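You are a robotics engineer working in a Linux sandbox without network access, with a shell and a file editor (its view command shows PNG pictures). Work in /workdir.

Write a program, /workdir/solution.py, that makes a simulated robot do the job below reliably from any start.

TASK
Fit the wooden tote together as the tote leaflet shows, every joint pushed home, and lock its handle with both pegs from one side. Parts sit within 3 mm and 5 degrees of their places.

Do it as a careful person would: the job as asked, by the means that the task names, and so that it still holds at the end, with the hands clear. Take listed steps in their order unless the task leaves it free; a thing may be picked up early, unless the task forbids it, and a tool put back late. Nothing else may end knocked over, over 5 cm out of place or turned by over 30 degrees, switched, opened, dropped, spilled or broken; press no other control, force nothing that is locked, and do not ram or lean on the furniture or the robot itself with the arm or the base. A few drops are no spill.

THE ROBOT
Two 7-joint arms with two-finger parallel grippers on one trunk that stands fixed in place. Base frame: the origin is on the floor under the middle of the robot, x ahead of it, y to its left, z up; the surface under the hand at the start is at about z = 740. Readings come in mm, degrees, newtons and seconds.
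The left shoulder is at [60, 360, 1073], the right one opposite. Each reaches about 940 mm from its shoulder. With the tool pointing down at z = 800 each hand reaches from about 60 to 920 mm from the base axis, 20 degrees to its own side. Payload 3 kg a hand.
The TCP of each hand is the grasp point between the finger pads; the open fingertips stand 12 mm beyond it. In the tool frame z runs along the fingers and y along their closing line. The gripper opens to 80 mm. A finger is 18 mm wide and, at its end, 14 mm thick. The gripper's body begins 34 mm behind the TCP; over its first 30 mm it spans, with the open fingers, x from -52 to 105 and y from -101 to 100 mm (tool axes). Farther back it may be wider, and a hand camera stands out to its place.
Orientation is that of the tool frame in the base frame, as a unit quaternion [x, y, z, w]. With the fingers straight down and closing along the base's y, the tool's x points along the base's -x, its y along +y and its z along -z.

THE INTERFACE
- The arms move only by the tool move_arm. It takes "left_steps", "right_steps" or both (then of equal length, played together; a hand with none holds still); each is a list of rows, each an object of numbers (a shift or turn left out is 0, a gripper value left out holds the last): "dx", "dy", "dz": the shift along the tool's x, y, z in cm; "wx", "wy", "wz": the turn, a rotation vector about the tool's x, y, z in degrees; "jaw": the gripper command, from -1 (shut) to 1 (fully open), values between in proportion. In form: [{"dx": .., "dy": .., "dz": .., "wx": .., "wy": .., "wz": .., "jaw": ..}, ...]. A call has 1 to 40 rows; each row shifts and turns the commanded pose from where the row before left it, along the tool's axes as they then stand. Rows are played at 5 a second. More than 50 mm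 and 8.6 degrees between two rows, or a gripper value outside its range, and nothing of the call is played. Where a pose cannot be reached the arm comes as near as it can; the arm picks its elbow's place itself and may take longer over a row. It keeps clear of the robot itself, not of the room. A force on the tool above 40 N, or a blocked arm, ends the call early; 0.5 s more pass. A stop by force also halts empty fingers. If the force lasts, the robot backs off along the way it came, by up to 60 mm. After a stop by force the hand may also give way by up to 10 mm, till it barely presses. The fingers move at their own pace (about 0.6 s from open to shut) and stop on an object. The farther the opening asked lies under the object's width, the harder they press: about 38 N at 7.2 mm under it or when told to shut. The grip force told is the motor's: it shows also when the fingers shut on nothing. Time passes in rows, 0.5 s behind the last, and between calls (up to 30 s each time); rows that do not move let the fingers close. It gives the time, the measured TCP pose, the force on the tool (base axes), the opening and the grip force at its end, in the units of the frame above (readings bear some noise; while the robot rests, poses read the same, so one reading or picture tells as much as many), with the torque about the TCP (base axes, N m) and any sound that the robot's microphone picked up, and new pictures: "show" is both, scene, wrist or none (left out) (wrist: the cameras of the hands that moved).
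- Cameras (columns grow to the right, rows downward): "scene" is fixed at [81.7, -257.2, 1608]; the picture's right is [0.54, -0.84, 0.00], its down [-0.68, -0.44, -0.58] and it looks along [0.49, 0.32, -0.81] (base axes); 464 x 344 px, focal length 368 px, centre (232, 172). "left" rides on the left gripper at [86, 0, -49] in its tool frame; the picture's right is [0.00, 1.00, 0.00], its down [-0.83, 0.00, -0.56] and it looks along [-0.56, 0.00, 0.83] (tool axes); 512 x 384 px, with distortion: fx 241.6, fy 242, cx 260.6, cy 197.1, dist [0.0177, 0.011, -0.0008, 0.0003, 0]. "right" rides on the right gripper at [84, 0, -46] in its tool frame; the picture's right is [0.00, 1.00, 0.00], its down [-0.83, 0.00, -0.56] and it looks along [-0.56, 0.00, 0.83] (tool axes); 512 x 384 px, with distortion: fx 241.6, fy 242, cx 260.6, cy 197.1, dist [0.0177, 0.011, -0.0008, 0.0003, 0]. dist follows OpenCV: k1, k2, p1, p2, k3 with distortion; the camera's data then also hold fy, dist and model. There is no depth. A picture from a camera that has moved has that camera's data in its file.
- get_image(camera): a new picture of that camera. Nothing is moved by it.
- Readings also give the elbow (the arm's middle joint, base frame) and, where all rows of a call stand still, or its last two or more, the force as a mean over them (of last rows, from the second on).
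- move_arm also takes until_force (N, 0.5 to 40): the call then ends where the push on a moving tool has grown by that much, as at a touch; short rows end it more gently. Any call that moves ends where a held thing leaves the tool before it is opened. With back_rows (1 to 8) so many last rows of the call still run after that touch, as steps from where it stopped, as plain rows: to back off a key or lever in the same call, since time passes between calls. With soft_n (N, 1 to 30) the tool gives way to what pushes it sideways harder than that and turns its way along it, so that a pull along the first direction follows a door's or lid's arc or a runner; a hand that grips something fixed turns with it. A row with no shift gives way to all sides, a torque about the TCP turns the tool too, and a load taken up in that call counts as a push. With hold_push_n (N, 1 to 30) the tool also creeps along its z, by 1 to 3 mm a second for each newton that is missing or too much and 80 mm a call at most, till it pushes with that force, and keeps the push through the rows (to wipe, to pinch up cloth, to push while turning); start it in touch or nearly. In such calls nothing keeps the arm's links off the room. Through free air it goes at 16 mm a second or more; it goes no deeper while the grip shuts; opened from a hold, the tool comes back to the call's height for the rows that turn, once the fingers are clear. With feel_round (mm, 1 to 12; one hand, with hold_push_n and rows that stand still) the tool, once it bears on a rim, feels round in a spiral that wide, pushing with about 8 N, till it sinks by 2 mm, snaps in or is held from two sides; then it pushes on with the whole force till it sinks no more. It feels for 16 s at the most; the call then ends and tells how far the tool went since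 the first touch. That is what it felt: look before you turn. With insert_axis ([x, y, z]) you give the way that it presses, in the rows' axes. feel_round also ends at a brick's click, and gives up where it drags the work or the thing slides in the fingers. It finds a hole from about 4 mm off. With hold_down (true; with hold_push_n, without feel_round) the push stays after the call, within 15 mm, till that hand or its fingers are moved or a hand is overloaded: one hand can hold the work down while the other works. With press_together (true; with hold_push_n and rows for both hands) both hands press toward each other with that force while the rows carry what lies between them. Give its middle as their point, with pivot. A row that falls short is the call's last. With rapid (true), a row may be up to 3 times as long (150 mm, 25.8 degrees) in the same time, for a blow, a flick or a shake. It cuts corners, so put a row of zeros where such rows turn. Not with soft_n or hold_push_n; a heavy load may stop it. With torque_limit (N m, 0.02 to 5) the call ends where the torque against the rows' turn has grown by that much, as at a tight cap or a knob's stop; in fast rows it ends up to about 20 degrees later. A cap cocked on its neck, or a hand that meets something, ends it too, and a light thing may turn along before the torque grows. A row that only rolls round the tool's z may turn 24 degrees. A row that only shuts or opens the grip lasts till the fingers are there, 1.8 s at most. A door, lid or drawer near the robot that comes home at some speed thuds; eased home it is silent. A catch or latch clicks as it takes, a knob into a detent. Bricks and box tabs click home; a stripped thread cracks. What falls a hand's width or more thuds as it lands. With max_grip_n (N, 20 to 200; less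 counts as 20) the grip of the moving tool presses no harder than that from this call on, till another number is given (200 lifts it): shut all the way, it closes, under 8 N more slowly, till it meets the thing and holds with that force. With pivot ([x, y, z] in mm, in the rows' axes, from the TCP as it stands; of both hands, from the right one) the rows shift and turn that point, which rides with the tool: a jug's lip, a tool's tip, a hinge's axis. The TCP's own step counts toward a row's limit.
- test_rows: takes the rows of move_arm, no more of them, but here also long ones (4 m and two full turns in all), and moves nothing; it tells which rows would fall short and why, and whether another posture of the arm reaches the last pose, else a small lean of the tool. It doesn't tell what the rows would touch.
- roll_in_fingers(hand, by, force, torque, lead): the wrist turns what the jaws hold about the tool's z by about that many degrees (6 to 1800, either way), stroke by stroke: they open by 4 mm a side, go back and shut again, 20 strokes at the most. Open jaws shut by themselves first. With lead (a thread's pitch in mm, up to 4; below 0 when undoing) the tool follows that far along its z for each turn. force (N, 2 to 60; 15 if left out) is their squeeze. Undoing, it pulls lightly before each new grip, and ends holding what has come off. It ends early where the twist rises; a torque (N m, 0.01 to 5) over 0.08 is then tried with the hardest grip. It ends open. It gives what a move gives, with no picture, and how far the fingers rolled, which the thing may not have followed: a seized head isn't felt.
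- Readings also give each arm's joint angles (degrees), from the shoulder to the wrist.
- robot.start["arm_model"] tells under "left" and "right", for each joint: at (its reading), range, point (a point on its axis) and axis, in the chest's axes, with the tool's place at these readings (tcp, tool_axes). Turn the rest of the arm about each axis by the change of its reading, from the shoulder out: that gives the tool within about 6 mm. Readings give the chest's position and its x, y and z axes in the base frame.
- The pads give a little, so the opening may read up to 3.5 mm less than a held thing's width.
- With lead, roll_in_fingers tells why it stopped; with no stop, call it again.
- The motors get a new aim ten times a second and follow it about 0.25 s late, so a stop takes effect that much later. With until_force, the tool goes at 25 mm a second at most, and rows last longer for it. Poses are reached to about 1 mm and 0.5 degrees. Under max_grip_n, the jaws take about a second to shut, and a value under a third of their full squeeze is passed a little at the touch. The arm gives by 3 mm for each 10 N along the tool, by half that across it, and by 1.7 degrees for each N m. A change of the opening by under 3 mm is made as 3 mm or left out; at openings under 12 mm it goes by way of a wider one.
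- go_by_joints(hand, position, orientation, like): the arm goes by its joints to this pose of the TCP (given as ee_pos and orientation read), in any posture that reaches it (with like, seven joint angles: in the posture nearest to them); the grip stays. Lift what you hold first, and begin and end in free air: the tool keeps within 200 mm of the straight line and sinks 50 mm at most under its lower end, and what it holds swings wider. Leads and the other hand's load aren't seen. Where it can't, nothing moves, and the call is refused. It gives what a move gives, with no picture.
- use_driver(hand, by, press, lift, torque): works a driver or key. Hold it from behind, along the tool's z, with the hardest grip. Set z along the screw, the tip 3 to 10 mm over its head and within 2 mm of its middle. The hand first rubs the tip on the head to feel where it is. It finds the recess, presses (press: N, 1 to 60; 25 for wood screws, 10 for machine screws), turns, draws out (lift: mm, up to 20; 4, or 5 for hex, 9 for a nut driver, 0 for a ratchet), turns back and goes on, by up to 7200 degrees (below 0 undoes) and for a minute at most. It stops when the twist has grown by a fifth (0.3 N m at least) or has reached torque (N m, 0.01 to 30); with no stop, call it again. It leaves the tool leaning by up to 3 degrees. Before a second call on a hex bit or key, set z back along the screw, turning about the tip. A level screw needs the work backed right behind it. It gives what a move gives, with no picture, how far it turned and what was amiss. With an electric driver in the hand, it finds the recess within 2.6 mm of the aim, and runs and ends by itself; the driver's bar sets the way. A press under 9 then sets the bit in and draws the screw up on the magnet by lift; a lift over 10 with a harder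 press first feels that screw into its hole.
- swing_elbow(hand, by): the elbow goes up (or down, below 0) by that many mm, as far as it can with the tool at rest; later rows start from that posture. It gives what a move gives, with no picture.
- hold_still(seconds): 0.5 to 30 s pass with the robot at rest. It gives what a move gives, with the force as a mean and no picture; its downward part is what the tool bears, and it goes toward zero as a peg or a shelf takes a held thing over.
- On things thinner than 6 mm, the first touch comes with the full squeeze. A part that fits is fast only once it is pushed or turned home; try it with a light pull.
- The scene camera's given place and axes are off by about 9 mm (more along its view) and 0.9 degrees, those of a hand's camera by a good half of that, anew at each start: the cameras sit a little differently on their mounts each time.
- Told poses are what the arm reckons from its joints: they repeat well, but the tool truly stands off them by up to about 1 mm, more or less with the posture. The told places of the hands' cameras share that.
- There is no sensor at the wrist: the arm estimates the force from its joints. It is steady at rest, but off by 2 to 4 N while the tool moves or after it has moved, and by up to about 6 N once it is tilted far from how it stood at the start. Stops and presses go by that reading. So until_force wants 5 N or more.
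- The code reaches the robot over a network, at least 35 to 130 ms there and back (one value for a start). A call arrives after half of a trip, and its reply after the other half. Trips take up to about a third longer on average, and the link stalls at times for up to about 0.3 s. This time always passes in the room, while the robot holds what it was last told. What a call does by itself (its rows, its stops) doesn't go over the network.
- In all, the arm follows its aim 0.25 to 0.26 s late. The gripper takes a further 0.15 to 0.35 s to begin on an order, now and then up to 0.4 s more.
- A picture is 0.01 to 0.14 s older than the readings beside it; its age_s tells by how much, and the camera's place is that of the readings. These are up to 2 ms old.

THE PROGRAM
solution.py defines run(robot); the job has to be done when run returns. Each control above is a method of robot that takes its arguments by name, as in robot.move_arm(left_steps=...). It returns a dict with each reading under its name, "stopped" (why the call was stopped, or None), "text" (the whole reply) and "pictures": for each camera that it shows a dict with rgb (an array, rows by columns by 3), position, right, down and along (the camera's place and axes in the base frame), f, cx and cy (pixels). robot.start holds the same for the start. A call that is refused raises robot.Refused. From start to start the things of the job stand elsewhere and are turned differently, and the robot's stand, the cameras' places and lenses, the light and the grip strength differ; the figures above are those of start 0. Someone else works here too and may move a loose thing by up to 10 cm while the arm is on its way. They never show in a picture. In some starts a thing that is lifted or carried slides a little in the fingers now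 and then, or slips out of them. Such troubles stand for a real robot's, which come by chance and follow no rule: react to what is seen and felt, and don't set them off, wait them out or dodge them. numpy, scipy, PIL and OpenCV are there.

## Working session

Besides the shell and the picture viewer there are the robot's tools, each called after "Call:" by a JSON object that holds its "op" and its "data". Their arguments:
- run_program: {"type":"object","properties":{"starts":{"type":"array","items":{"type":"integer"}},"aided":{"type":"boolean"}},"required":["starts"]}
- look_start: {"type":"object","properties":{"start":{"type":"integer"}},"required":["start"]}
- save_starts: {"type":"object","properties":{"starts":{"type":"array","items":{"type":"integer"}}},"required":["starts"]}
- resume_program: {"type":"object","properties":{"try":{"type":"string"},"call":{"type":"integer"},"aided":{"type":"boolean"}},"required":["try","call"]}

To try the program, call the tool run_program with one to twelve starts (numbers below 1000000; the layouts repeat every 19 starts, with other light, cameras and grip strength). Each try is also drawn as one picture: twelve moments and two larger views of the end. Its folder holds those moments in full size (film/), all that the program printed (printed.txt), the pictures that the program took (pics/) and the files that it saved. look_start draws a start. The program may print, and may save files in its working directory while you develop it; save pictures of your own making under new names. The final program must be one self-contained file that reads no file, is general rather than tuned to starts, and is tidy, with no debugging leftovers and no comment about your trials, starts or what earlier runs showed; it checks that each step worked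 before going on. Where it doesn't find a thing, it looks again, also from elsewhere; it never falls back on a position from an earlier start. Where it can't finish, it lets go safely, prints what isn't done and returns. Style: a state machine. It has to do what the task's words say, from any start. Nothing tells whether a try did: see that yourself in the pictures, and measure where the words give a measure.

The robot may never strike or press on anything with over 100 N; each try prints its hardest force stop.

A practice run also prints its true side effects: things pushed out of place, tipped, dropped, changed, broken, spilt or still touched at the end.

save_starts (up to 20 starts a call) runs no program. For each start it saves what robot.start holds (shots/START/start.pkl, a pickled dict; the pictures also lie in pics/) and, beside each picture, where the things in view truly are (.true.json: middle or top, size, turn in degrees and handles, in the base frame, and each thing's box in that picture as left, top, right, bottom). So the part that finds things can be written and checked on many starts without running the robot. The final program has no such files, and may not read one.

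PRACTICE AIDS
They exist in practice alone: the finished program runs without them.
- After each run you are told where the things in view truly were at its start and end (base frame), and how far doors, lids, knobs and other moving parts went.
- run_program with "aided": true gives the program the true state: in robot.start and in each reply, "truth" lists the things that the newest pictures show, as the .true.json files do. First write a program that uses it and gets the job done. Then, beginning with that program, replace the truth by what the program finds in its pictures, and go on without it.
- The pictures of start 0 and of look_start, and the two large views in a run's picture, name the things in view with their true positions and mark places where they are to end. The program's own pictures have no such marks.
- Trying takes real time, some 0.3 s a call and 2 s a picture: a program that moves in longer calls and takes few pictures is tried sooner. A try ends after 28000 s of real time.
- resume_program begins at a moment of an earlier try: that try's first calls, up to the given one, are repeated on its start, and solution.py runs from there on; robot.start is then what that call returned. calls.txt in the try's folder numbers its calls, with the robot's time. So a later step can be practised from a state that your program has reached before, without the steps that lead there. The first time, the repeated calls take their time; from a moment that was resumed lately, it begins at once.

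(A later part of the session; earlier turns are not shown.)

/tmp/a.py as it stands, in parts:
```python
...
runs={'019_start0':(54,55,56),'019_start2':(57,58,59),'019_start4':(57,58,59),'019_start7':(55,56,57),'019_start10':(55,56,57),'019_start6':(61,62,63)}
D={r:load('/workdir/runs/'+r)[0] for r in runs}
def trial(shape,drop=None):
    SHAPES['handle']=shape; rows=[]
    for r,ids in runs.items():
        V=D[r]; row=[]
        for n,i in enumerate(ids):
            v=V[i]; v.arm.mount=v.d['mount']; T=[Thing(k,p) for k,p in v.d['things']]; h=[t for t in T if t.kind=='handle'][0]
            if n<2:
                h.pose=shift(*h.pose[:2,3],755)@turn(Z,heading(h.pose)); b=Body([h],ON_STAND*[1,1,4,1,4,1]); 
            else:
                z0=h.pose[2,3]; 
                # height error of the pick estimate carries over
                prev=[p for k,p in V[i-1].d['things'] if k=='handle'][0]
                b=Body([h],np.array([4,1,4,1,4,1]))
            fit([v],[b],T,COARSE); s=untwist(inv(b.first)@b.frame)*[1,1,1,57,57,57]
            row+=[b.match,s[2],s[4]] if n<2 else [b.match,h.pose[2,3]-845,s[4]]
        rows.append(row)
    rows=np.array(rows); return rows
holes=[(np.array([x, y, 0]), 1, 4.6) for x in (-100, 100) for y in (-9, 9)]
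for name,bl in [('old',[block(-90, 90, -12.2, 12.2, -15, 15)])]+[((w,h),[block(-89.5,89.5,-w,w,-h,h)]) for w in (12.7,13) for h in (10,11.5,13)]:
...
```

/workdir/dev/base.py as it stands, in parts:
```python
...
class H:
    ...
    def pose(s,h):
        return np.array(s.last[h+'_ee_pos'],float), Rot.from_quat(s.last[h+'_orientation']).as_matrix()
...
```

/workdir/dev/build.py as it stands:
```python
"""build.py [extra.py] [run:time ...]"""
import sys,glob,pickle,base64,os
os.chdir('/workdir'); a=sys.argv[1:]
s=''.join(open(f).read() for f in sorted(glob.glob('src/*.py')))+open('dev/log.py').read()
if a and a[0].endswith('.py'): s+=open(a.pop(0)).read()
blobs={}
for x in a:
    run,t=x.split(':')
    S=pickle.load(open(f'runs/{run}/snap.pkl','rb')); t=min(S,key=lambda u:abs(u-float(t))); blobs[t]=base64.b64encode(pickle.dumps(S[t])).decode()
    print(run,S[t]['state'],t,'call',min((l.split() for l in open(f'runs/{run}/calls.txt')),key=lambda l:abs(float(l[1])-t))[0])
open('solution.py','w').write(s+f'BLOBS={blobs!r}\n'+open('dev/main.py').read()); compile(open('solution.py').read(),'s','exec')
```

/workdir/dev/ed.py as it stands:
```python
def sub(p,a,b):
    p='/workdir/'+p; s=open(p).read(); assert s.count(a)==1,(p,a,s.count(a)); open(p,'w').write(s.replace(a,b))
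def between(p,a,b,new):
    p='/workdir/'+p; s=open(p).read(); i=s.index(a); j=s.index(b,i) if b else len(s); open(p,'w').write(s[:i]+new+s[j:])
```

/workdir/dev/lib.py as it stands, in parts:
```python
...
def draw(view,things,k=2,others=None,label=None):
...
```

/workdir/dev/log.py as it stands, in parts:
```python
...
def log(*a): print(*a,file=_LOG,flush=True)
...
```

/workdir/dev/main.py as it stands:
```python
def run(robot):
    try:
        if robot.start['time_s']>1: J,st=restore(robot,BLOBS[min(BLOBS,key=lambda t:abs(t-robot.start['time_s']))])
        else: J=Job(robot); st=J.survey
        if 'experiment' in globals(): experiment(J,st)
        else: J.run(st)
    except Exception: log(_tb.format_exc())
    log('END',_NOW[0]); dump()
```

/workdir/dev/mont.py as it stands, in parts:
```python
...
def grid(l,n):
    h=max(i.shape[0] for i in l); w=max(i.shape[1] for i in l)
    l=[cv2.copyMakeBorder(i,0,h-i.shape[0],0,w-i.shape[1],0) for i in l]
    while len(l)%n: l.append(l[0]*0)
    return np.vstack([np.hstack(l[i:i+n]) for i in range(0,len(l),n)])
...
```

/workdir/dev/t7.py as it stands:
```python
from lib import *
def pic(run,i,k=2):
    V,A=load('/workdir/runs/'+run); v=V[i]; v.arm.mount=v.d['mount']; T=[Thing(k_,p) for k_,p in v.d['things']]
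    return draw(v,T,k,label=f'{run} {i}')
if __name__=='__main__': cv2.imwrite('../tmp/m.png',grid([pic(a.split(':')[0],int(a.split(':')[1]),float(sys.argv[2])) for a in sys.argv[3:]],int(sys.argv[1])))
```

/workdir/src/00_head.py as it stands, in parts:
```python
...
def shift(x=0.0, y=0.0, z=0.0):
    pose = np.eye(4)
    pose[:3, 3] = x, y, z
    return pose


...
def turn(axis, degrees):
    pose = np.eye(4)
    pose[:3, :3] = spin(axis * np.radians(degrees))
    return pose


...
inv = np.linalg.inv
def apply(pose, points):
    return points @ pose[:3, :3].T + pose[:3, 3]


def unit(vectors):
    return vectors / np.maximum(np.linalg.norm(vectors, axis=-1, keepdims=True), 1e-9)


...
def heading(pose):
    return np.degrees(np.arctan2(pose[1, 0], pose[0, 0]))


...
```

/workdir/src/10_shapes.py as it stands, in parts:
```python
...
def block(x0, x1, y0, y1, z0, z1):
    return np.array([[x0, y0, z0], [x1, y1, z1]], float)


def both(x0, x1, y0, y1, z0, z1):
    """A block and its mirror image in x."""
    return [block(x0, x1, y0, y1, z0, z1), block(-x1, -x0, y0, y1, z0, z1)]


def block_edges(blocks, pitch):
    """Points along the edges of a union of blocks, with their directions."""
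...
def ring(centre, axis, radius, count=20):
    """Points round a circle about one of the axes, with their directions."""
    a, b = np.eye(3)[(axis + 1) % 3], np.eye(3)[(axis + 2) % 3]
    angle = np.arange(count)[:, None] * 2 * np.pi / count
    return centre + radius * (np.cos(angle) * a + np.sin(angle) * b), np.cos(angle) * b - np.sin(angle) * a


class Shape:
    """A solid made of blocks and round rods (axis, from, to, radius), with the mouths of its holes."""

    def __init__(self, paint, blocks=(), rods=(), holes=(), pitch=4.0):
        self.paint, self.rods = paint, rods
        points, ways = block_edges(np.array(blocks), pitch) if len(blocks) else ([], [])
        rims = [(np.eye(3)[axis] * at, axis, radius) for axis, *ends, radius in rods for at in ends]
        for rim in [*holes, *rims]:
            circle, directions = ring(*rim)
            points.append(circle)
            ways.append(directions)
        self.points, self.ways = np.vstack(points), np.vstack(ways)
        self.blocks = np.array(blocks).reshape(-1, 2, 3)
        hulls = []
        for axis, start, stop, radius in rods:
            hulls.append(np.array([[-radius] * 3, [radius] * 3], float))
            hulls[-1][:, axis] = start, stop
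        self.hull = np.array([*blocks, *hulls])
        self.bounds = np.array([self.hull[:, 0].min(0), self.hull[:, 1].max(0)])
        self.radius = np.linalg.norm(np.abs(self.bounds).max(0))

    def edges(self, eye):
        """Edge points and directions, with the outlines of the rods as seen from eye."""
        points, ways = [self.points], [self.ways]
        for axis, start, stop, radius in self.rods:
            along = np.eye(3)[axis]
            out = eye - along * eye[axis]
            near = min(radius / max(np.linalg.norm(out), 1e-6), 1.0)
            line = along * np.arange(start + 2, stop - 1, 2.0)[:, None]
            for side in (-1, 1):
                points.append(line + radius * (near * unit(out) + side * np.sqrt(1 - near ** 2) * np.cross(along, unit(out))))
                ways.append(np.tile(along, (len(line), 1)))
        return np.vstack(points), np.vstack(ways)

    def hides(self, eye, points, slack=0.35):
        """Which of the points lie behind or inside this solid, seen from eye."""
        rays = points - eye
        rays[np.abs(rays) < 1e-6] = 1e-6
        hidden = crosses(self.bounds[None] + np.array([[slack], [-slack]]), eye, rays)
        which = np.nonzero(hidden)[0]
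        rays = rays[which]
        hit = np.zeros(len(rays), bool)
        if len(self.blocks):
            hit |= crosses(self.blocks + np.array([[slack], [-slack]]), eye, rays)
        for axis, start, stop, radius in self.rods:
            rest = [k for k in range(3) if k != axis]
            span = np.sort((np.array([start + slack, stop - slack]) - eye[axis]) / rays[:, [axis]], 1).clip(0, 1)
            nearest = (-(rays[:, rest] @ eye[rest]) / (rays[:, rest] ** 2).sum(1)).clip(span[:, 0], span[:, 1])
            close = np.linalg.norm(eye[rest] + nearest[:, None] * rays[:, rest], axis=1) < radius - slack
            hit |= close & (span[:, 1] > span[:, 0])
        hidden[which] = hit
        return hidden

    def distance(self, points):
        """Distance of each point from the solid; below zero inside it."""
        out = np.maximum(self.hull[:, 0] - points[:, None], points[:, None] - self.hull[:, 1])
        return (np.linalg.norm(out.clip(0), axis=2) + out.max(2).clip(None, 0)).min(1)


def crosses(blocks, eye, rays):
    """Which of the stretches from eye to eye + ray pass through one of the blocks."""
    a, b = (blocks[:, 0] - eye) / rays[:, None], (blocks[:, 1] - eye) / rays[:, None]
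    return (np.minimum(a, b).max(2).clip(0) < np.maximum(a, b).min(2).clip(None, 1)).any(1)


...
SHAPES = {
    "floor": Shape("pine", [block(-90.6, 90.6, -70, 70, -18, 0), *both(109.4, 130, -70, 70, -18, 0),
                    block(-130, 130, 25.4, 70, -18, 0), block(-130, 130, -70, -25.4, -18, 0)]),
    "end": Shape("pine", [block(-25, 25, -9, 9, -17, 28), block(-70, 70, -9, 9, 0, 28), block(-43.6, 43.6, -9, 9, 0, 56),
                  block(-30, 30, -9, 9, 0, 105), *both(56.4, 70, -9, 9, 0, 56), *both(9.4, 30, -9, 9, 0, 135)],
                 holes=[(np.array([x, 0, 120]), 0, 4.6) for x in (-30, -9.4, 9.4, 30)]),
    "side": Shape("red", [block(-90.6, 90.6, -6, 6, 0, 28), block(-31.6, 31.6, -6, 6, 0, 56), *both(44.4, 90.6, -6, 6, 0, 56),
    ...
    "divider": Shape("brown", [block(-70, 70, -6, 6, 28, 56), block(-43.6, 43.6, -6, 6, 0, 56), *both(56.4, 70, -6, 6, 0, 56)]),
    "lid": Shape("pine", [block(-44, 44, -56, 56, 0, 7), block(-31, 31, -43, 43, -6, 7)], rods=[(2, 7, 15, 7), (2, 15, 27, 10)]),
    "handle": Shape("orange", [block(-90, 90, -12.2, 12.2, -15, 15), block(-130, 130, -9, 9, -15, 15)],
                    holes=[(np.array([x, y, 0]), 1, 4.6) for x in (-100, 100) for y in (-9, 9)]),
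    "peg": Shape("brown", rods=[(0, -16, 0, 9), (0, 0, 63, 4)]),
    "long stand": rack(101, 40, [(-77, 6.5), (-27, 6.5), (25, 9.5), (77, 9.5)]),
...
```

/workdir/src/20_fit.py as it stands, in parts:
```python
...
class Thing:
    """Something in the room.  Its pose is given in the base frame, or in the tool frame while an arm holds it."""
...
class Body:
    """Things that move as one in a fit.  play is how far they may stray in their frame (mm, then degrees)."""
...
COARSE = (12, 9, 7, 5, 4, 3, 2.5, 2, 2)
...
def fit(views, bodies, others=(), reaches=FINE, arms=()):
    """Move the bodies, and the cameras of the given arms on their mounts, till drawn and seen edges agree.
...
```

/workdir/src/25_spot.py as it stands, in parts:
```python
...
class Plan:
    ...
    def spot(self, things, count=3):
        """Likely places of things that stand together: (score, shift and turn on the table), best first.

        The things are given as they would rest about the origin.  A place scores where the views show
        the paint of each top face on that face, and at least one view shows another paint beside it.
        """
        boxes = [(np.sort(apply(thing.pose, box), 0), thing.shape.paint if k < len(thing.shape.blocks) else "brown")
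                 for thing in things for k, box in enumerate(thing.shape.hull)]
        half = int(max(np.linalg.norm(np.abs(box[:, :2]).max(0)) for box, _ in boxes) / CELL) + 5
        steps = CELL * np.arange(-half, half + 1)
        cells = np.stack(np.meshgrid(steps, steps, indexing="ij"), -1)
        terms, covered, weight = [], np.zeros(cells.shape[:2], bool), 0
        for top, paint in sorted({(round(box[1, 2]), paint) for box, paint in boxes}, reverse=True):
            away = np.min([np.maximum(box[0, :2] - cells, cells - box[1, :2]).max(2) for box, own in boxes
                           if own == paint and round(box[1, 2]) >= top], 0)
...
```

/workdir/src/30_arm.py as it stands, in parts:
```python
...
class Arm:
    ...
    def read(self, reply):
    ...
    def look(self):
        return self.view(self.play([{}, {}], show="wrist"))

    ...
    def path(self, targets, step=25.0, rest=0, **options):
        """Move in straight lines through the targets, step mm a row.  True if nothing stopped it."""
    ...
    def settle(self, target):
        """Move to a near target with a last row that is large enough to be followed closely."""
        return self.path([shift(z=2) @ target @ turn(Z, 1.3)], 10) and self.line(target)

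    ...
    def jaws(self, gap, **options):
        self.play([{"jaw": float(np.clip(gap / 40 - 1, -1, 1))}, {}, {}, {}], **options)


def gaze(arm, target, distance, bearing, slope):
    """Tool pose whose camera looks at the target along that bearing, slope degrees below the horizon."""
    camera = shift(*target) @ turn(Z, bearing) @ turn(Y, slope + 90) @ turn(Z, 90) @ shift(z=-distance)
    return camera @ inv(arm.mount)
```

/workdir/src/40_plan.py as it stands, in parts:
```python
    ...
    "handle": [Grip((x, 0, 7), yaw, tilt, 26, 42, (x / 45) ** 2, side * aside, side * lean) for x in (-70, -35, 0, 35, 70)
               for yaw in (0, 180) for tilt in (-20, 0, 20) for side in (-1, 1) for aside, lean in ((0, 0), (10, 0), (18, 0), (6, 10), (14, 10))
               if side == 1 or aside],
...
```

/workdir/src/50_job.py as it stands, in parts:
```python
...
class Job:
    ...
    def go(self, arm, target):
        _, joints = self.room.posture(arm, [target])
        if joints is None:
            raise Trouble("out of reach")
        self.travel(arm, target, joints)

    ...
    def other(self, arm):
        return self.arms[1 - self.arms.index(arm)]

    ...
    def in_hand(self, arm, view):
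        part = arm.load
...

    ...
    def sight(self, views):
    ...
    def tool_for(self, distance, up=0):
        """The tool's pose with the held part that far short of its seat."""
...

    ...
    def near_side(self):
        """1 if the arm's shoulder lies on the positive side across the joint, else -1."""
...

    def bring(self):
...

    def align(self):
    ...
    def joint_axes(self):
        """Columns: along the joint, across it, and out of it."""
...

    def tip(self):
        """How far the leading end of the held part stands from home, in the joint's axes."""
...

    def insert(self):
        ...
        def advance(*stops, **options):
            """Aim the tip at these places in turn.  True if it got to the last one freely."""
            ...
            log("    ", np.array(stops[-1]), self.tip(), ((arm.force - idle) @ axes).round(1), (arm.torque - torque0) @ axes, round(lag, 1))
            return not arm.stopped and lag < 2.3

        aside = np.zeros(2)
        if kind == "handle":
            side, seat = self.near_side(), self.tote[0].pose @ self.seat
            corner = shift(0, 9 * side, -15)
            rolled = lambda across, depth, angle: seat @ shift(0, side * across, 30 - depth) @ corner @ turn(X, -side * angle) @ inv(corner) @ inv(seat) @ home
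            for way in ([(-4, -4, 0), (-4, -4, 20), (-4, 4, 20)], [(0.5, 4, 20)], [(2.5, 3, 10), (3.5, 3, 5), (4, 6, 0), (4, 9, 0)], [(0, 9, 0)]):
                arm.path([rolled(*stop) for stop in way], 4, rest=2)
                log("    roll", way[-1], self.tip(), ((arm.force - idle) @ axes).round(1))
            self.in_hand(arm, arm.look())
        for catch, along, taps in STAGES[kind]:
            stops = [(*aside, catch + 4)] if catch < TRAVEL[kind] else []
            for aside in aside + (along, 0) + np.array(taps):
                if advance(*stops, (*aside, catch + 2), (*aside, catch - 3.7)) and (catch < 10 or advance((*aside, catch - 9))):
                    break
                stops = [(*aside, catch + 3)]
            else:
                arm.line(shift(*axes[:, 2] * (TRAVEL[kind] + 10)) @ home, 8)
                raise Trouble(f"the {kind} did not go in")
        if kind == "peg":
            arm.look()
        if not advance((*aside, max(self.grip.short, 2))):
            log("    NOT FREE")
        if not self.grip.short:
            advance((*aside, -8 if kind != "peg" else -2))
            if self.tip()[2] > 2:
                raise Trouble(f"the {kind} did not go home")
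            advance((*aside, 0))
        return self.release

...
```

```bash
cd /workdir; cut -c1-170 runs/021_start2/log.txt | head -30; cd dev; python t7.py 2 1.2 021_start2:2 021_start2:3
```

```text
== bring t=444.1 real=1
== align t=450.2 real=9
  in hand 0 m 0.91/57 [ 0.  -0.   0.3 -0.   0.4  0.1] 25.9
  tote m 0.84/426 [-0.1 -0.2 -0.6  0.1 -0.  -0.1] true-est [ 0.3 -0.2  0.7]
  in hand 1 m 0.91/57 [-0.  -0.1 -0.1  0.  -0.1  0.1] 25.9
  tote m 0.86/534 [-0.   0.1 -0.1  0.   0.   0. ] true-est [ 0.2 -0.1  0.7]
  askew [-0.38  0.22 -0.04 -0.28  0.04 -0.35]
  in hand 2 m 0.93/57 [-0.1  0.  -0.  -0.  -0.  -0. ] 25.9
  tote m 0.87/619 [-0.  -0.   0.2 -0.   0.  -0. ] true-est [ 0.2 -0.2  0.6]
  askew [ 0.41 -0.61  0.33  0.15  0.29  0.2 ]
== insert t=460.1 real=20
    from [-0.46  0.01 33.33]
    roll (-4, 4, 20) [-0.6   4.1  28.43] [ 0.7 -0.   2.2]
    roll (0.5, 4, 20) [-1.03  0.42 29.75] [1.3 3.9 2.5]
    roll (4, 9, 0) [-1.23 -2.59 22.93] [0.5 2.5 6. ]
    roll (0, 9, 0) [-0.61  0.1  21.63] [-0.5 -3.9  3. ]
  in hand 3 m 0.93/50 [ 0.3  0.  -0.2 -0.  -5.1  0.1] 25.9
    STOP left stopped in row 6 (left hand): the force on the tool passed its limit at 41 N (the readings are from after the stop); the commanded pose is now the mea
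     [0. 0. 2.] [-3.99  0.6  17.99] [ 1.4 -1.4  4.6] [0.08 0.11 0.1 ] 18.2
    NOT FREE
    STOP left stopped in row 5 (left hand): the force on the tool passed its limit at 44 N (the readings are from after the stop); the commanded pose is now the mea
     [ 0.  0. -8.] [-5.19  1.13 18.1 ] [ 0.2 -1.3  3.1] [ 0.03  0.02 -0.18] 27.6
Trouble: the handle did not go home
END 475.4
```

View /workdir/tmp/m.png

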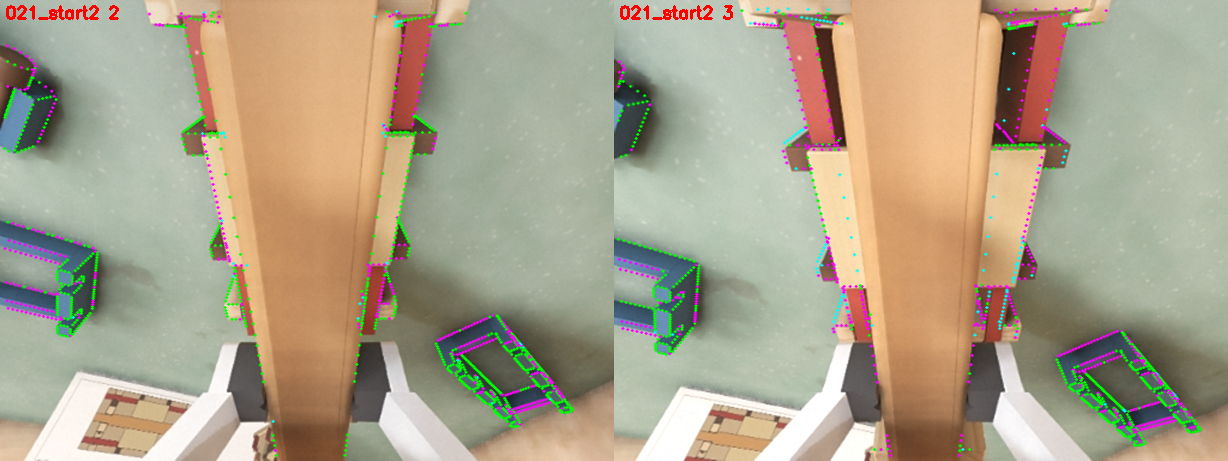

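```bash
cd /workdir; cat > tmp/p.py <<'E'
import sys; sys.path.insert(0,'dev')
from ed import *
f='src/10_shapes.py'
between(f,'class Shape:','    def distance(self','''class Shape:
    """A solid made of blocks and round rods (axis, a point on it, length from there, radius).

    rims are circles to be seen on it; fills are blocks that show no edges of their own.
    """

    def __init__(self, paint, blocks=(), rods=(), rims=(), fills=(), pitch=4.0):
        self.paint, self.rods = paint, [(axis, np.array(foot, float), length, radius) for axis, foot, length, radius in rods]
        points, ways = block_edges(np.array(blocks), pitch) if len(blocks) else ([], [])
        for rim in rims:
            circle, directions = ring(*rim)
            points.append(circle)
            ways.append(directions)
        self.points, self.ways = np.vstack(points), np.vstack(ways)
        self.blocks = np.array([*blocks, *fills]).reshape(-1, 2, 3)
        hulls = []
        for axis, foot, length, radius in self.rods:
            hulls.append(np.array([foot - radius, foot + radius]))
            hulls[-1][:, axis] = foot[axis], foot[axis] + length
        self.hull = np.array([*self.blocks, *hulls])
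        self.bounds = np.array([self.hull[:, 0].min(0), self.hull[:, 1].max(0)])
        self.radius = np.linalg.norm(np.abs(self.bounds).max(0))

    def edges(self, eye):
        """Edge points and directions, with the outlines of the rods as seen from eye."""
        points, ways = [self.points], [self.ways]
        for axis, foot, length, radius in self.rods:
            along = np.eye(3)[axis]
            out = (eye - foot) * (1 - along)
            near = min(radius / max(np.linalg.norm(out), 1e-6), 1.0)
            line = foot + along * np.arange(2, length - 1, min(radius / 1.5, 2.5))[:, None]
            for side in (-1, 1):
                points.append(line + radius * (near * unit(out) + side * np.sqrt(1 - near ** 2) * np.cross(along, unit(out))))
                ways.append(np.tile(along, (len(line), 1)))
        return np.vstack(points), np.vstack(ways)

    def hides(self, eye, points, slack=0.35):
        """Which of the points lie behind or inside this solid, seen from eye."""
        rays = points - eye
        rays[np.abs(rays) < 1e-6] = 1e-6
        hidden = crosses(self.bounds[None] + np.array([[slack], [-slack]]), eye, rays)
        which = np.nonzero(hidden)[0]
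        rays = rays[which]
        hit = np.zeros(len(rays), bool)
        if len(self.blocks):
            hit |= crosses(self.blocks + np.array([[slack], [-slack]]), eye, rays)
        for axis, foot, length, radius in self.rods:
            rest, start = [k for k in range(3) if k != axis], eye - foot
            span = np.sort((np.array([slack, length - slack]) - start[axis]) / rays[:, [axis]], 1).clip(0, 1)
            nearest = (-(rays[:, rest] @ start[rest]) / (rays[:, rest] ** 2).sum(1)).clip(span[:, 0], span[:, 1])
            close = np.linalg.norm(start[rest] + nearest[:, None] * rays[:, rest], axis=1) < radius - slack
            hit |= close & (span[:, 1] > span[:, 0])
        hidden[which] = hit
        return hidden

''')
sub(f,'holes=[(np.array([x, 0, 120]), 0, 4.6)','rims=[((x, 0, 120), 0, 4.6)')
sub(f,'holes=[(np.array([x, y, 0]), 1, 4.6)','rims=[((x, y, 0), 1, 4.6)')
sub(f,'rods=[(2, 7, 15, 7), (2, 15, 27, 10)]),','''rods=[(2, (0, 0, 7), 8, 7), (2, (0, 0, 15), 12, 10)],
                 rims=[((0, 0, z), 2, radius) for z, radius in ((7, 7), (15, 10), (27, 10))]),''')
sub(f,'rods=[(0, -16, 0, 9), (0, 0, 63, 4)]),','''rods=[(0, (-16, 0, 0), 16, 9), (0, (0, 0, 0), 63, 4)],
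                 rims=[((x, 0, 0), 0, radius) for x, radius in ((-16, 9), (0, 9), (0, 4), (63, 4))]),''')
E
python tmp/p.py; cd dev; python - <<'E'
s=open('/tmp/a.py').read()
s=s[:s.index('holes=[')]+'''
rims=[((x, y, 0), 1, 4.6) for x in (-100, 100) for y in (-9, 9)]
print('old',*[f(trial(SHAPES['handle']),0) for f in (np.mean,np.std)])
for r in (3,4,5):
  for h in (13,14,15):
    S=Shape('orange',both(90,130,-9,9,-15,15),[(0,(-88,y*(13-r),z*(h-r)),176,r) for y in (-1,1) for z in (-1,1)],rims,[block(-100,100,-9,9,-15,15),block(-89,89,-13,13,r-h,h-r)])
    keep=np.abs(np.abs(S.points[:,0])-90)>0.1; S.points,S.ways=S.points[keep],S.ways[keep]
    R=trial(S); print((r,h),R.mean(0),R.std(0))
'''
open('/tmp/a.py','w').write(s)
E
python /tmp/a.py
```

```text
old [ 0.89  2.49 -0.66  0.88  1.59 -0.37  0.92  0.49  0.52] [0.1  1.66 1.   0.09 1.7  0.48 0.1  1.13 0.69]
(3, 13) [ 0.94  0.48 -0.81  0.91  1.91 -0.6   0.9   1.49  0.36] [0.06 1.32 0.51 0.1  0.88 0.5  0.2  1.66 0.56]
(3, 14) [ 0.96 -0.25 -0.68  0.95  0.79 -0.56  0.87  0.66  0.36] [0.05 1.34 0.49 0.04 0.88 0.48 0.28 1.53 0.56]
(3, 15) [ 0.96 -1.11 -0.64  0.96 -0.26 -0.55  0.95 -0.03  0.41] [0.05 1.41 0.37 0.02 0.94 0.48 0.09 1.5  0.51]
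(4, 13) [ 0.92  1.12 -0.74  0.89  2.84 -0.61  0.88  2.21  0.44] [0.09 1.27 0.62 0.09 0.87 0.46 0.2  1.8  0.63]
(4, 14) [ 0.95  0.51 -0.67  0.91  1.69 -0.56  0.91  1.37  0.39] [0.05 1.26 0.43 0.1  0.84 0.47 0.18 1.61 0.58]
(4, 15) [ 0.96 -0.29 -0.58  0.95  0.59 -0.52  0.87  0.6   0.4 ] [0.03 1.29 0.32 0.04 0.9  0.43 0.27 1.46 0.55]
(5, 13) [ 0.93  1.76 -0.73  0.88  3.19 -0.52  0.91  2.93  0.46] [0.08 1.31 0.85 0.11 1.66 0.66 0.16 1.98 0.67]
(5, 14) [ 0.92  1.01 -0.77  0.89  2.66 -0.59  0.9   2.09  0.44] [0.08 1.3  0.61 0.11 0.79 0.47 0.18 1.75 0.64]
(5, 15) [ 0.95  0.39 -0.7   0.91  1.51 -0.52  0.86  1.25  0.38] [0.04 1.28 0.43 0.1  0.83 0.45 0.27 1.56 0.57]
```

```bash
cd /workdir/dev; python - <<'E'
s=open('/tmp/a.py').read()
s=s.replace("row+=[b.match,s[2],s[4]] if n<2 else [b.match,h.pose[2,3]-845,s[4]]","row+=[b.match,h.pose[2,3]-(755 if n<2 else 845),np.degrees(h.pose[2,0])*np.sign(h.pose[:3,0]@v.tool[:3,0])]")
s=s[:s.index("print('old'")]+'''
for r,h in ((3,15),(4,15)):
    S=Shape('orange',both(90,130,-9,9,-15,15),[(0,(-88,y*(13-r),z*(h-r)),176,r) for y in (-1,1) for z in (-1,1)],rims,[block(-100,100,-9,9,-15,15),block(-89,89,-13,13,r-h,h-r)])
    keep=np.abs(np.abs(S.points[:,0])-90)>0.1; S.points,S.ways=S.points[keep],S.ways[keep]
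    R=trial(S); print((r,h)); print(R)
ims=[]
for r,ids in runs.items():
    v=D[r][ids[2]]; T=[Thing(k,p) for k,p in v.d['things']]; h=[t for t in T if t.kind=='handle'][0]; fit([v],[Body([h],np.array([4,1,4,1,4,1]))],T,COARSE); ims.append(draw(v,[h],0.9,T))
cv2.imwrite('/workdir/tmp/m.png',grid(ims,3))
'''
open('/tmp/b.py','w').write(s)
E
python /tmp/b.py
```

```text
(3, 15)
[[ 0.95  0.37  0.29  1.   -0.55  1.36  1.   -1.63  0.28]
 [ 0.86 -2.1   1.28  0.97  0.15  0.15  0.98 -0.61 -0.14]
 [ 1.   -1.28 -0.24  0.96 -0.99 -0.31  0.74  0.57  0.04]
 [ 0.96 -3.1  -0.61  0.95 -1.14 -0.01  0.99 -0.45  0.24]
 [ 0.98 -1.55  0.98  0.96 -0.65  0.49  1.   -1.03 -0.12]
 [ 1.    1.02 -0.47  0.95  1.64 -0.97  0.99  2.97 -0.15]]
(4, 15)
[[ 0.99  0.87  0.53  1.    0.42  1.23  0.99 -0.66  0.12]
 [ 0.9  -0.95  1.05  0.98  1.03  0.21  0.99  0.25 -0.14]
 [ 0.98 -0.42 -0.15  0.87 -0.17 -0.32  0.27  0.05 -0.21]
 [ 0.92 -2.32 -0.49  0.94 -0.33  0.07  0.99  0.36  0.25]
 [ 0.97 -0.63  0.98  0.96  0.26  0.53  1.   -0.17 -0.12]
 [ 1.    1.71 -0.33  0.93  2.35 -0.9   1.    3.78 -0.17]]
```

View /workdir/tmp/m.png

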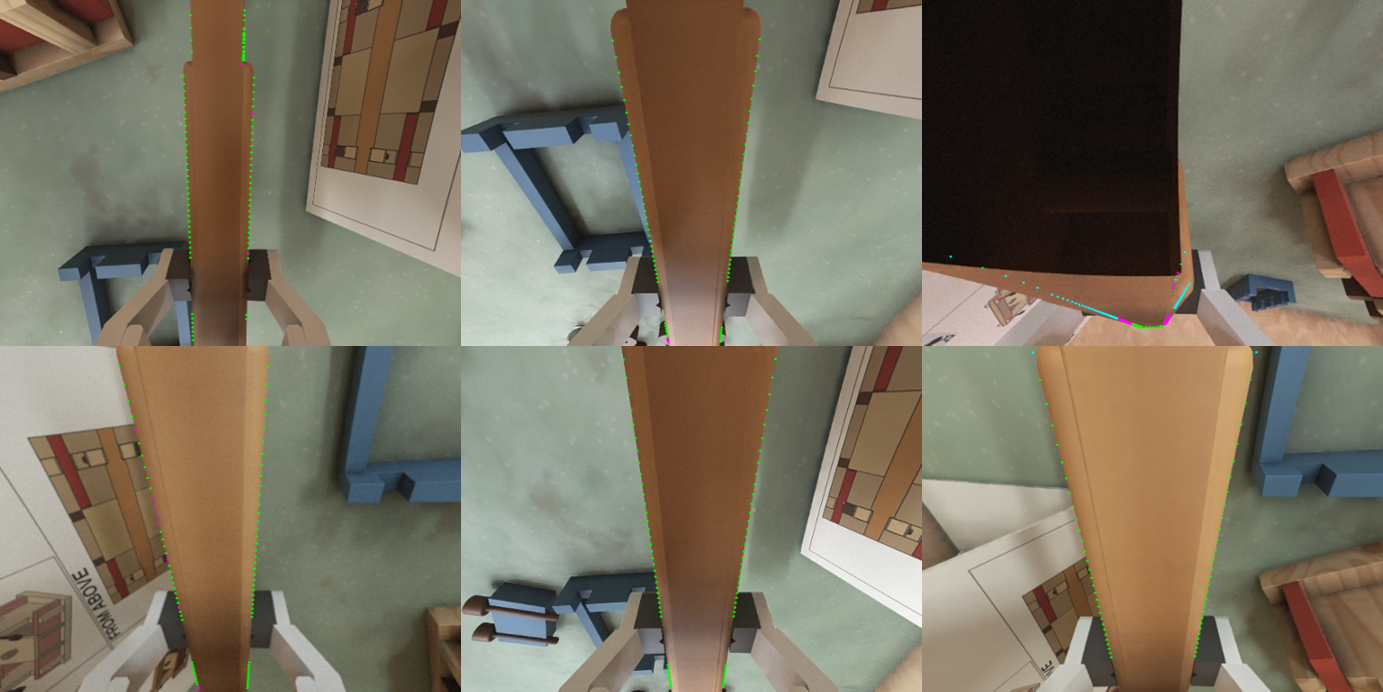

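```bash
cd /workdir; cat > tmp/p.py <<'E'
import sys; sys.path.insert(0,'dev')
from ed import *
f='src/10_shapes.py'
between(f,'    "handle": Shape(','    "peg": Shape(','''    "handle": Shape("orange", both(90, 130, -9, 9, -15, 15), [(0, (-86, y, z), 172, 4) for y in (-9, 9) for z in (-11, 11)],
                    rims=[*[((x, y, 0), 1, 4.6) for x in (-100, 100) for y in (-9, 9)],
                          *[((x, y, z), 2, 4) for x in (-86, 86) for y in (-9, 9) for z in (-11, 11)]],
                    fills=[block(-100, 100, -9.4, 9.4, -15.4, 15.4), block(-86, 86, -13, 13, -11.5, 11.5)]),
''')
f='src/25_spot.py'
sub(f,'''thing.shape.paint if k < len(thing.shape.blocks) else "brown")''','''"brown" if thing.kind == "lid" and k > 1 else thing.shape.paint)''')
f='src/40_plan.py'
sub(f,'for tilt in (-20, 0, 20) for side','for tilt in (0, 20) for side')
f='src/50_job.py'
sub(f,'''([(-4, -4, 0), (-4, -4, 20), (-4, 4, 20)], [(0.5, 4, 20)], [(2.5, 3, 10), (3.5, 3, 5), (4, 6, 0), (4, 9, 0)], [(0, 9, 0)])''','''([(-3, -4, 0), (-3, -4, 22), (-3, 4.5, 22)], [(0.5, 5, 22)], [(2.5, 5, 10), (3.5, 5, 5), (4, 6, 0), (4, 8, 0)], [(0, 8, 0)])''')
sub(f,'''        if not advance((*aside, max(self.grip.short, 2))):
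            log("    NOT FREE")''','''        if not advance((*aside, max(self.grip.short, 2)), until_force=10):
            log("    NOT FREE")''')
E
python tmp/p.py; python dev/build.py 019_start2:444.1 019_start0:423.6 019_start4:440 019_start7:405 019_start10:428.9
```

```text
019_start2 bring 444.1 call 296
019_start0 bring 423.6 call 283
019_start4 bring 440.0 call 297
019_start7 bring 405.0 call 287
019_start10 bring 428.9 call 289
```

Call:
{"op": "resume_program", "data": {"try": "runs/019_start2", "call": 296}}

```text
start 2: the program ran to its end; ended at 595 s after 97 calls; force stops 0; side effects: tote peg1 is still touched; picture: runs/022_start2/film.png
truly, at the start (base frame, mm): tote floor middle [440.0, 216.0, 749.0], turned 27.0 degrees; tote end middle [607.0, 651.0, 819.0], turned -21.0 degrees; tote side middle [644.0, -5.0, 788.0], turned -88.0 degrees; tote divider middle [570.0, 554.0, 788.0], turned -21.0 degrees; locking peg middle [496.0, 10.0, 760.0], turned 74.0 degrees; tote end middle [589.0, 603.0, 819.0], turned -21.0 degrees; tote side middle [696.0, -4.0, 788.0], turned -88.0 degrees; tote divider middle [552.0, 508.0, 788.0], turned -21.0 degrees; locking peg middle [482.0, -37.0, 760.0], turned 74.0 degrees; tote lid middle [736.0, 364.0, 756.0], turned -28.0 degrees; tote handle middle [761.0, 24.0, 755.0], turned -93.0 degrees; wing nut middle [559.0, -280.0, 752.0], turned 110.0 degrees; round spacer middle [632.0, -285.0, 750.0], turned 90.0 degrees; round spacer middle [702.0, -285.0, 750.0], turned 90.0 degrees; peg rest middle [492.0, -15.0, 750.0], turned -106.0 degrees; wing nut middle [559.0, -355.0, 752.0], turned 110.0 degrees
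truly, at the end (base frame, mm): tote floor middle [436.0, 228.0, 749.0], turned 32.0 degrees; tote end middle [351.0, 174.0, 817.0], turned 121.0 degrees; tote side middle [462.0, 185.0, 786.0], turned 32.0 degrees; tote divider middle [404.0, 207.0, 786.0], turned -59.0 degrees; locking peg middle [387.0, 99.0, 926.0], turned -152.0 degrees; tote end middle [521.0, 281.0, 817.0], turned 121.0 degrees; tote side middle [410.0, 271.0, 786.0], turned -148.0 degrees; tote divider middle [468.0, 248.0, 786.0], turned -59.0 degrees; locking peg middle [536.0, 255.0, 877.0], turned -151.0 degrees; tote lid middle [435.0, 228.0, 824.0], turned 31.0 degrees; tote handle middle [435.0, 227.0, 888.0], turned 32.0 degrees; peg rest middle [492.0, -15.0, 750.0], turned -106.0 degrees; short board stand middle [670.0, -4.0, 758.0], turned 2.0 degrees; wing nut middle [559.0, -280.0, 752.0], turned 110.0 degrees
```

```bash
cd /workdir; cut -c1-150 runs/022_start2/log.txt | head -90
```

```text
== bring t=444.1 real=1
== align t=450.2 real=8
  in hand 0 m 0.95/88 [ 0.9 -0.1 -0.3 -0.   0.4  0.1] 25.9
  tote m 0.84/428 [-0.1 -0.1 -0.6  0.1 -0.  -0.1] 
  in hand 1 m 0.91/87 [-0.  -0.  -0.1  0.  -0.1  0.1] 25.9
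  tote m 0.87/568 [-0.   0.1 -0.   0.   0.   0. ] 
  askew [-0.2   0.28  0.59 -0.4   0.08 -0.3 ]
  in hand 2 m 0.91/87 [ 0.1  0.  -0.  -0.  -0.  -0. ] 25.9
  tote m 0.88/690 [-0.   0.   0.1  0.   0.  -0. ] 
  askew [ 0.15 -0.24 -0.07  0.3  -0.14  0.22]
== insert t=460.1 real=19
    from [-0.33 -0.58 33.33]
    roll (-3, 4.5, 22) [-0.33  2.55 29.81] [1.5 2.  3.7]
    roll (0.5, 5, 22) [-0.94  0.2  30.04] [1.8 4.7 3.2]
    roll (4, 8, 0) [-1.38 -2.82 24.31] [-0.1  1.5  4.7]
    roll (0, 8, 0) [-1.06 -0.75 22.92] [-0.5 -3.9  2.5]
  in hand 3 m 0.62/86 [ 0.   0.2  1.  -0.1 -1.3 -0.6] 25.9
    STOP left stopped in row 3 (left hand): the force on the tool changed by as much as was asked; the commanded pose now lies on the row's line, as f
     [0. 0. 2.] [-1.54 -0.58 16.75] [ 0.8 -1.9  3.9] [ 0.17 -0.12 -0.02] 16.6
    NOT FREE
     [ 0.  0. -8.] [-1.92  0.12  1.25] [ 1.7 -8.6 28.7] [-0.11  0.    0.07] 22.9
     [0. 0. 0.] [-1.47  0.16  1.35] [-0.5 -0.9  8. ] [0.02 0.07 0.05] 5.2
== release t=477.0 real=45
  seated 4 m 0.72/254 [-0.  -2.1  7.4 -6.  -0.8  1. ] m 0.85/695 [-0.5 -1.3  0.6 -0.1 -0.   0.5] 
== choose t=481.9 real=49
choose peg left 3.1 ((-13, 0, 0), 180, 0, 0, 0)
== fetch t=481.9 real=49
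  see peg 5 m 0.85/116 [ 1.2 -0.1 -0.1  0.   0.  -0.1] 
  see peg 6 m 0.83/229 [-0.1  0.1 -0.3 -0.  -0.2  0. ] 
  gap 17.0 [ 0.3 -0.2  4. ]
  in hand 7 m 0.72/101 [-1.2  0.2 -1.4  0.  -2.5 -0.7] 17.0
== bring t=501.5 real=61
== align t=507.4 real=67
  in hand 8 m 0.73/102 [-0.1 -0.1  0.6 -0.   0.8  0.1] 17.0
  tote m 0.90/263 [ 0.2 -0.1  1.1 -0.2  0.2 -0. ] 
  in hand 9 m 0.76/102 [ 0.   0.1 -0.2  0.  -0.2 -0.1] 17.0
  tote m 0.78/426 [-0.  -0.2 -0.2 -0.1  0.1  0. ] 
  askew [ 0.34 -0.35  1.12 -0.38  0.44  0.14]
  in hand 10 m 0.78/101 [0. 0. 0. 0. 0. 0.] 17.0
  tote m 0.78/590 [-0.1  0.  -0.1  0.   0.1  0. ] 
  askew [ 0.72 -0.18 -0.13  0.27  0.23  0.14]
== insert t=516.4 real=75
    from [ 0.22 -1.   66.66]
     [ 0.   0.  59.3] [-0.78  0.9  60.5 ] [1.5 0.7 3.4] [-0.12 -0.08  0.16] 2.8
     [ 0.   0.9 59.3] [-0.52  1.21 60.36] [ 1.  -0.7  2.7] [-0.1  -0.07  0.1 ] 2.3
     [ 0.53 -0.73 59.3 ] [-0.89 -1.55 60.29] [ 0.2 -1.2  0.1] [ 0.02 -0.11  0.  ] 1.1
     [ 0.53 -0.73 54.  ] [-0.04 -1.9  54.6 ] [ 1.1 -1.1 -0.2] [ 0.16 -0.1   0.11] 0.5
     [ 0.53 -0.73 38.3 ] [-0.33 -1.81 38.86] [ 0.6 -1.   0.4] [-0.02 -0.11  0.13] 0.7
     [ 0.53 -0.73 33.  ] [-0.15 -1.72 33.39] [ 0.3 -0.3  1.6] [-0.19 -0.05  0.13] 1.1
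     [ 0.53 -0.73 20.3 ] [-0.66 -1.53 21.51] [-1.  -0.  -0.7] [ 0.08 -0.18 -0.08] 0.9
     [ 0.53 -0.73 15.  ] [-0.99 -0.86 17.03] [-0.9  1.3  3.2] [-0.   -0.19 -0.03] 3.6
     [ 0.53  0.17 20.3 ] [-0.81 -0.81 21.23] [ 1.5 -0.9  0.8] [ 0.18 -0.16  0.18] 1.3
     [ 0.53  0.17 15.  ] [-0.74 -0.34 16.44] [-0.1 -0.4  3.6] [ 0.08 -0.18  0.08] 3.1
     [ 1.06 -1.46 20.3 ] [-0.05 -0.85 21.9 ] [0.4 1.6 2.9] [-0.05 -0.1   0.13] 3.0
     [-0.33 -0.45 20.3 ] [-2.21 -1.34 21.46] [ 0.6 -0.3  1.5] [0.1 0.  0.1] 1.9
     [-0.33 -0.45 15.  ] [-1.77 -0.97 16.93] [ 1.4 -1.5  2.4] [ 0.15 -0.05  0.23] 3.1
     [ 1.38 -0.45 20.3 ] [-0.15 -0.63 21.5 ] [-0.4  0.5  1. ] [ 0.14 -0.15 -0.1 ] 1.7
     [ 1.38 -0.45 15.  ] [-0.34 -0.56 17.07] [1.  0.4 2.6] [ 0.06 -0.09  0.08] 3.3
     [ 0.   -1.46 20.3 ] [-2.13 -1.06 22.89] [1.3 2.7 2.3] [-0.01 -0.18  0.12] 3.7
     [ 0.53  1.07 20.3 ] [-1.86  0.64 21.48] [ 0.2 -1.2  0.2] [ 0.15 -0.2   0.13] 1.3
     [ 0.53  1.07 15.  ] [-2.    0.21 16.92] [0.7 0.1 2.1] [ 0.13 -0.24  0.13] 2.9
     [ 2.3  -0.42 20.3 ] [ 0.   -0.42 22.43] [-0.4 -0.3  0.7] [ 0.16 -0.17 -0.15] 2.5
     [ 1.14 -2.42 20.3 ] [-2.2  -0.96 22.93] [0.8 2.7 2.7] [-0.03 -0.2   0.2 ] 3.9
     [-1.03 -1.63 20.3 ] [-4.21 -1.5  22.53] [-0.4  1.1  1.8] [-0.01 -0.18 -0.1 ] 3.1
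     [-0.63  0.65 20.3 ] [-4.28  0.22 21.98] [-0.4 -1.6  0.2] [ 0.21 -0.16 -0.14] 1.8
     [-0.63  0.65 15.  ] [-3.99  0.47 17.18] [-1.1 -0.5 -0.1] [ 0.22 -0.24 -0.12] 2.1
     [-0.63  0.65  2.  ] [-3.46  1.19  5.42] [-1.8  1.2  4.5] [-0.02 -0.01 -0.11] 5.6
    NOT FREE
     [-0.63  0.65 -2.  ] [-3.37  1.36  1.13] [-1.1  0.7  5.1] [-0.04  0.09  0.01] 5.6
     [-0.63  0.65  0.  ] [-3.47  0.79  2.2 ] [-2.   0.5  1.4] [ 0.05  0.02 -0.1 ] 2.9
== release t=566.3 real=149
  seated 12 m 0.58/51 [-0.2 -4.   2.9  0.   0.4  1.7] m 0.23/681 [-0.2 -1.1 -0.5 -0.4  0.4 -0.1] 
== choose t=570.6 real=153
choose peg left 2.6 ((-13, 0, 0), 180, 0, 0, 0)
== fetch t=570.6 real=153
  see peg 13 m 0.68/117 [ 1.1  0.2  0.2  0.  -0.1  0.9] 
  see peg 14 m 0.69/229 [-0.1 -0.2 -0.6 -0.  -0.2  0.1] 
  gap 17.0 [1.  0.2 2.3]
  in hand 15 m 0.70/105 [-0.1  0.  -0.1 -0.  -0.6  0.8] 17.0
== bring t=587.6 real=166
== align t=594.1 real=172
  in hand 16 m 0.76/103 [-0.1 -0.1 -1.5  0.  -1.8 -0.1] 17.0
  tote m 0.39/252 [-3.4 -2.4  0.8  0.6 -0.1  0.9] 
Trouble: the tote is not where it was
END 595.1
```

```bash
cd /workdir/dev; python t7.py 2 1.3 022_start2:4 022_start2:8 022_start2:10 022_start2:16
```

```text
(no output)
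```

View /workdir/tmp/m.png

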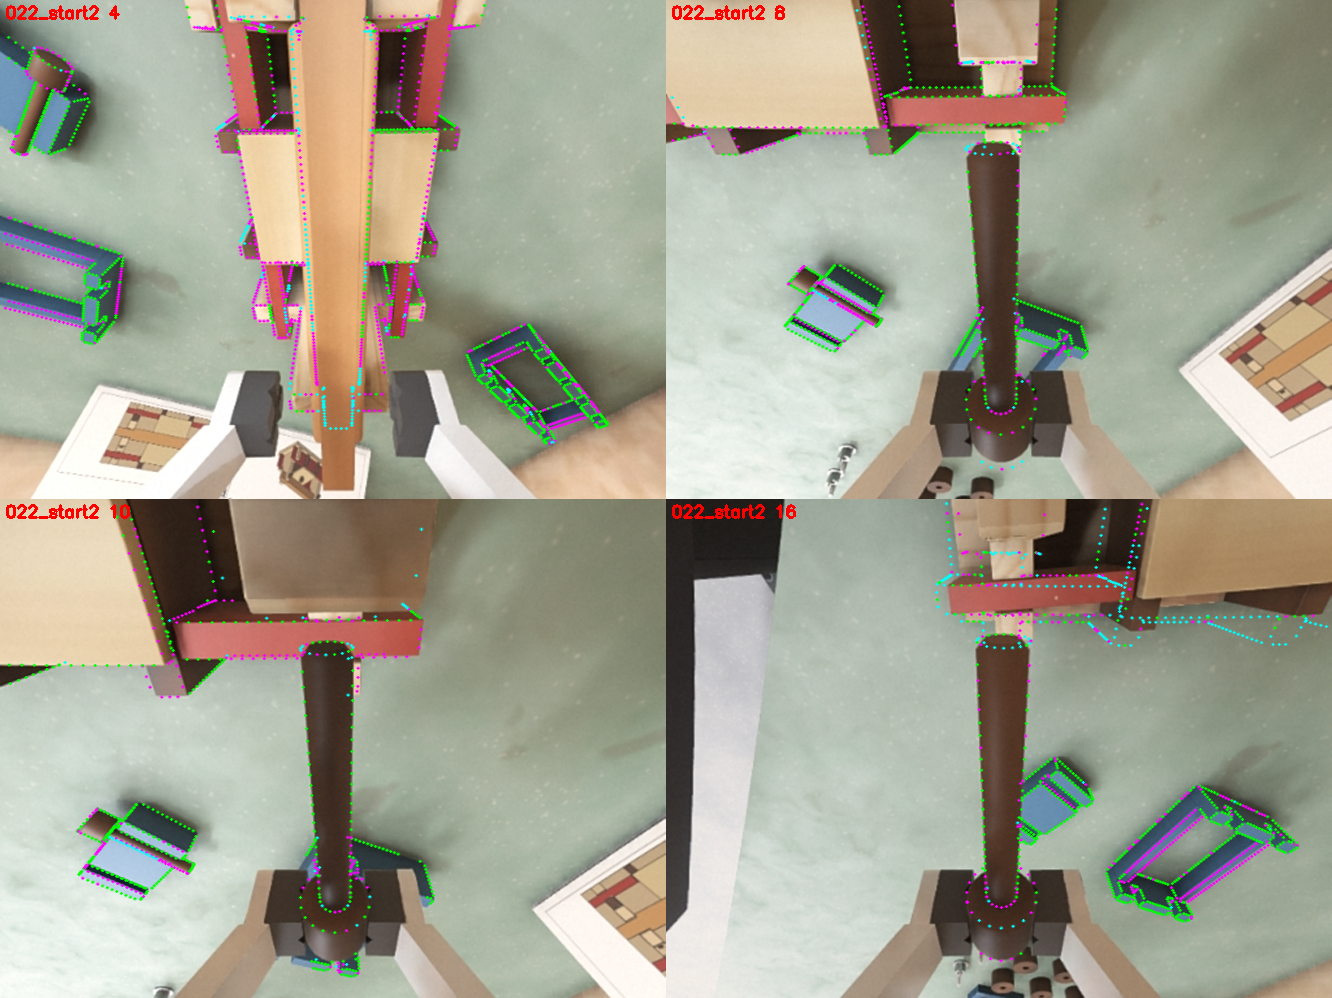

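```bash
cd /workdir; cat > dev/e10.py <<'E'
def experiment(J,st):
    J.bring(); J.align()
    arm=J.arm; o=J.other(arm); seat=J.tote[0].pose@J.seat; axes=J.joint_axes()
    far=apply(seat,np.array([-90,0,10]))
    o.jaws(80); J.go(o,gaze(o,far,190,heading(J.tote[0].pose)+100,30)); o.look()
    for dx in (0,1,2):
        for distance in (6,3): arm.line(shift(*axes @ ((dx, 0, 30 + distance) - J.tip())) @ arm.aim, 8)
        home=shift(*axes[:, 2] * -J.tip()[2]) @ arm.aim; idle=arm.rest(); log('dx',dx,J.tip(),o.look().id)
        side=J.near_side(); corner = shift(0, 9 * side, -15)
        rolled = lambda across, depth, angle: seat @ shift(0, side * across, 30 - depth) @ corner @ turn(X, -side * angle) @ inv(corner) @ inv(seat) @ home
        for way in ([(-3, -4, 0), (-3, -4, 22)],[(-3, 4.5, 22)], [(0.5, 5, 22)], [(2.5, 5, 10), (3.5, 5, 5), (4, 6, 0)], [(0, 6, 0)],[(0,10,0)],[(0,14,0)]):
            arm.path([rolled(*stop) for stop in way], 4, rest=2)
            log("    roll", way[-1], J.tip(), ((arm.force - idle) @ axes).round(1),o.look().id)
        arm.line(rolled(0,-12,0),8); J.in_hand(arm,arm.look()); J.in_hand(arm,arm.look())
        arm.line(J.tool_for(42)); J.sight([])
        arm.settle(arm.aim@inv(arm.pose)@J.tool_for(42))
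E
python dev/build.py dev/e10.py 019_start2:444.1
```

```text
019_start2 bring 444.1 call 296
```

Call:
{"op": "resume_program", "data": {"try": "runs/019_start2", "call": 296}}

```text
start 2: the program ran to its end; ended at 463 s after 13 calls; force stops 0; side effects: tote handle is still touched; picture: runs/023_start2/film.png
truly, at the start (base frame, mm): tote floor middle [440.0, 216.0, 749.0], turned 27.0 degrees; tote end middle [607.0, 651.0, 819.0], turned -21.0 degrees; tote side middle [644.0, -5.0, 788.0], turned -88.0 degrees; tote divider middle [570.0, 554.0, 788.0], turned -21.0 degrees; locking peg middle [496.0, 10.0, 760.0], turned 74.0 degrees; tote end middle [589.0, 603.0, 819.0], turned -21.0 degrees; tote side middle [696.0, -4.0, 788.0], turned -88.0 degrees; tote divider middle [552.0, 508.0, 788.0], turned -21.0 degrees; locking peg middle [482.0, -37.0, 760.0], turned 74.0 degrees; tote lid middle [736.0, 364.0, 756.0], turned -28.0 degrees; tote handle middle [761.0, 24.0, 755.0], turned -93.0 degrees; wing nut middle [559.0, -280.0, 752.0], turned 110.0 degrees; round spacer middle [632.0, -285.0, 750.0], turned 90.0 degrees; round spacer middle [702.0, -285.0, 750.0], turned 90.0 degrees; peg rest middle [492.0, -15.0, 750.0], turned -106.0 degrees; wing nut middle [559.0, -355.0, 752.0], turned 110.0 degrees
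truly, at the end (base frame, mm): tote floor middle [440.0, 216.0, 749.0], turned 27.0 degrees; tote end middle [351.0, 170.0, 817.0], turned 117.0 degrees; tote side middle [462.0, 172.0, 786.0], turned 27.0 degrees; tote divider middle [406.0, 199.0, 786.0], turned -63.0 degrees; locking peg middle [496.0, 10.0, 760.0], turned 74.0 degrees; tote end middle [528.0, 262.0, 817.0], turned 117.0 degrees; tote side middle [417.0, 261.0, 786.0], turned -153.0 degrees; tote divider middle [474.0, 234.0, 786.0], turned -63.0 degrees; locking peg middle [482.0, -37.0, 760.0], turned 74.0 degrees; tote lid middle [439.0, 216.0, 825.0], turned 27.0 degrees; tote handle middle [440.0, 217.0, 918.0], turned 27.0 degrees; peg rest middle [492.0, -15.0, 750.0], turned -106.0 degrees; short board stand middle [670.0, -4.0, 758.0], turned 2.0 degrees; long board stand middle [580.0, 580.0, 758.0], turned -111.0 degrees
```

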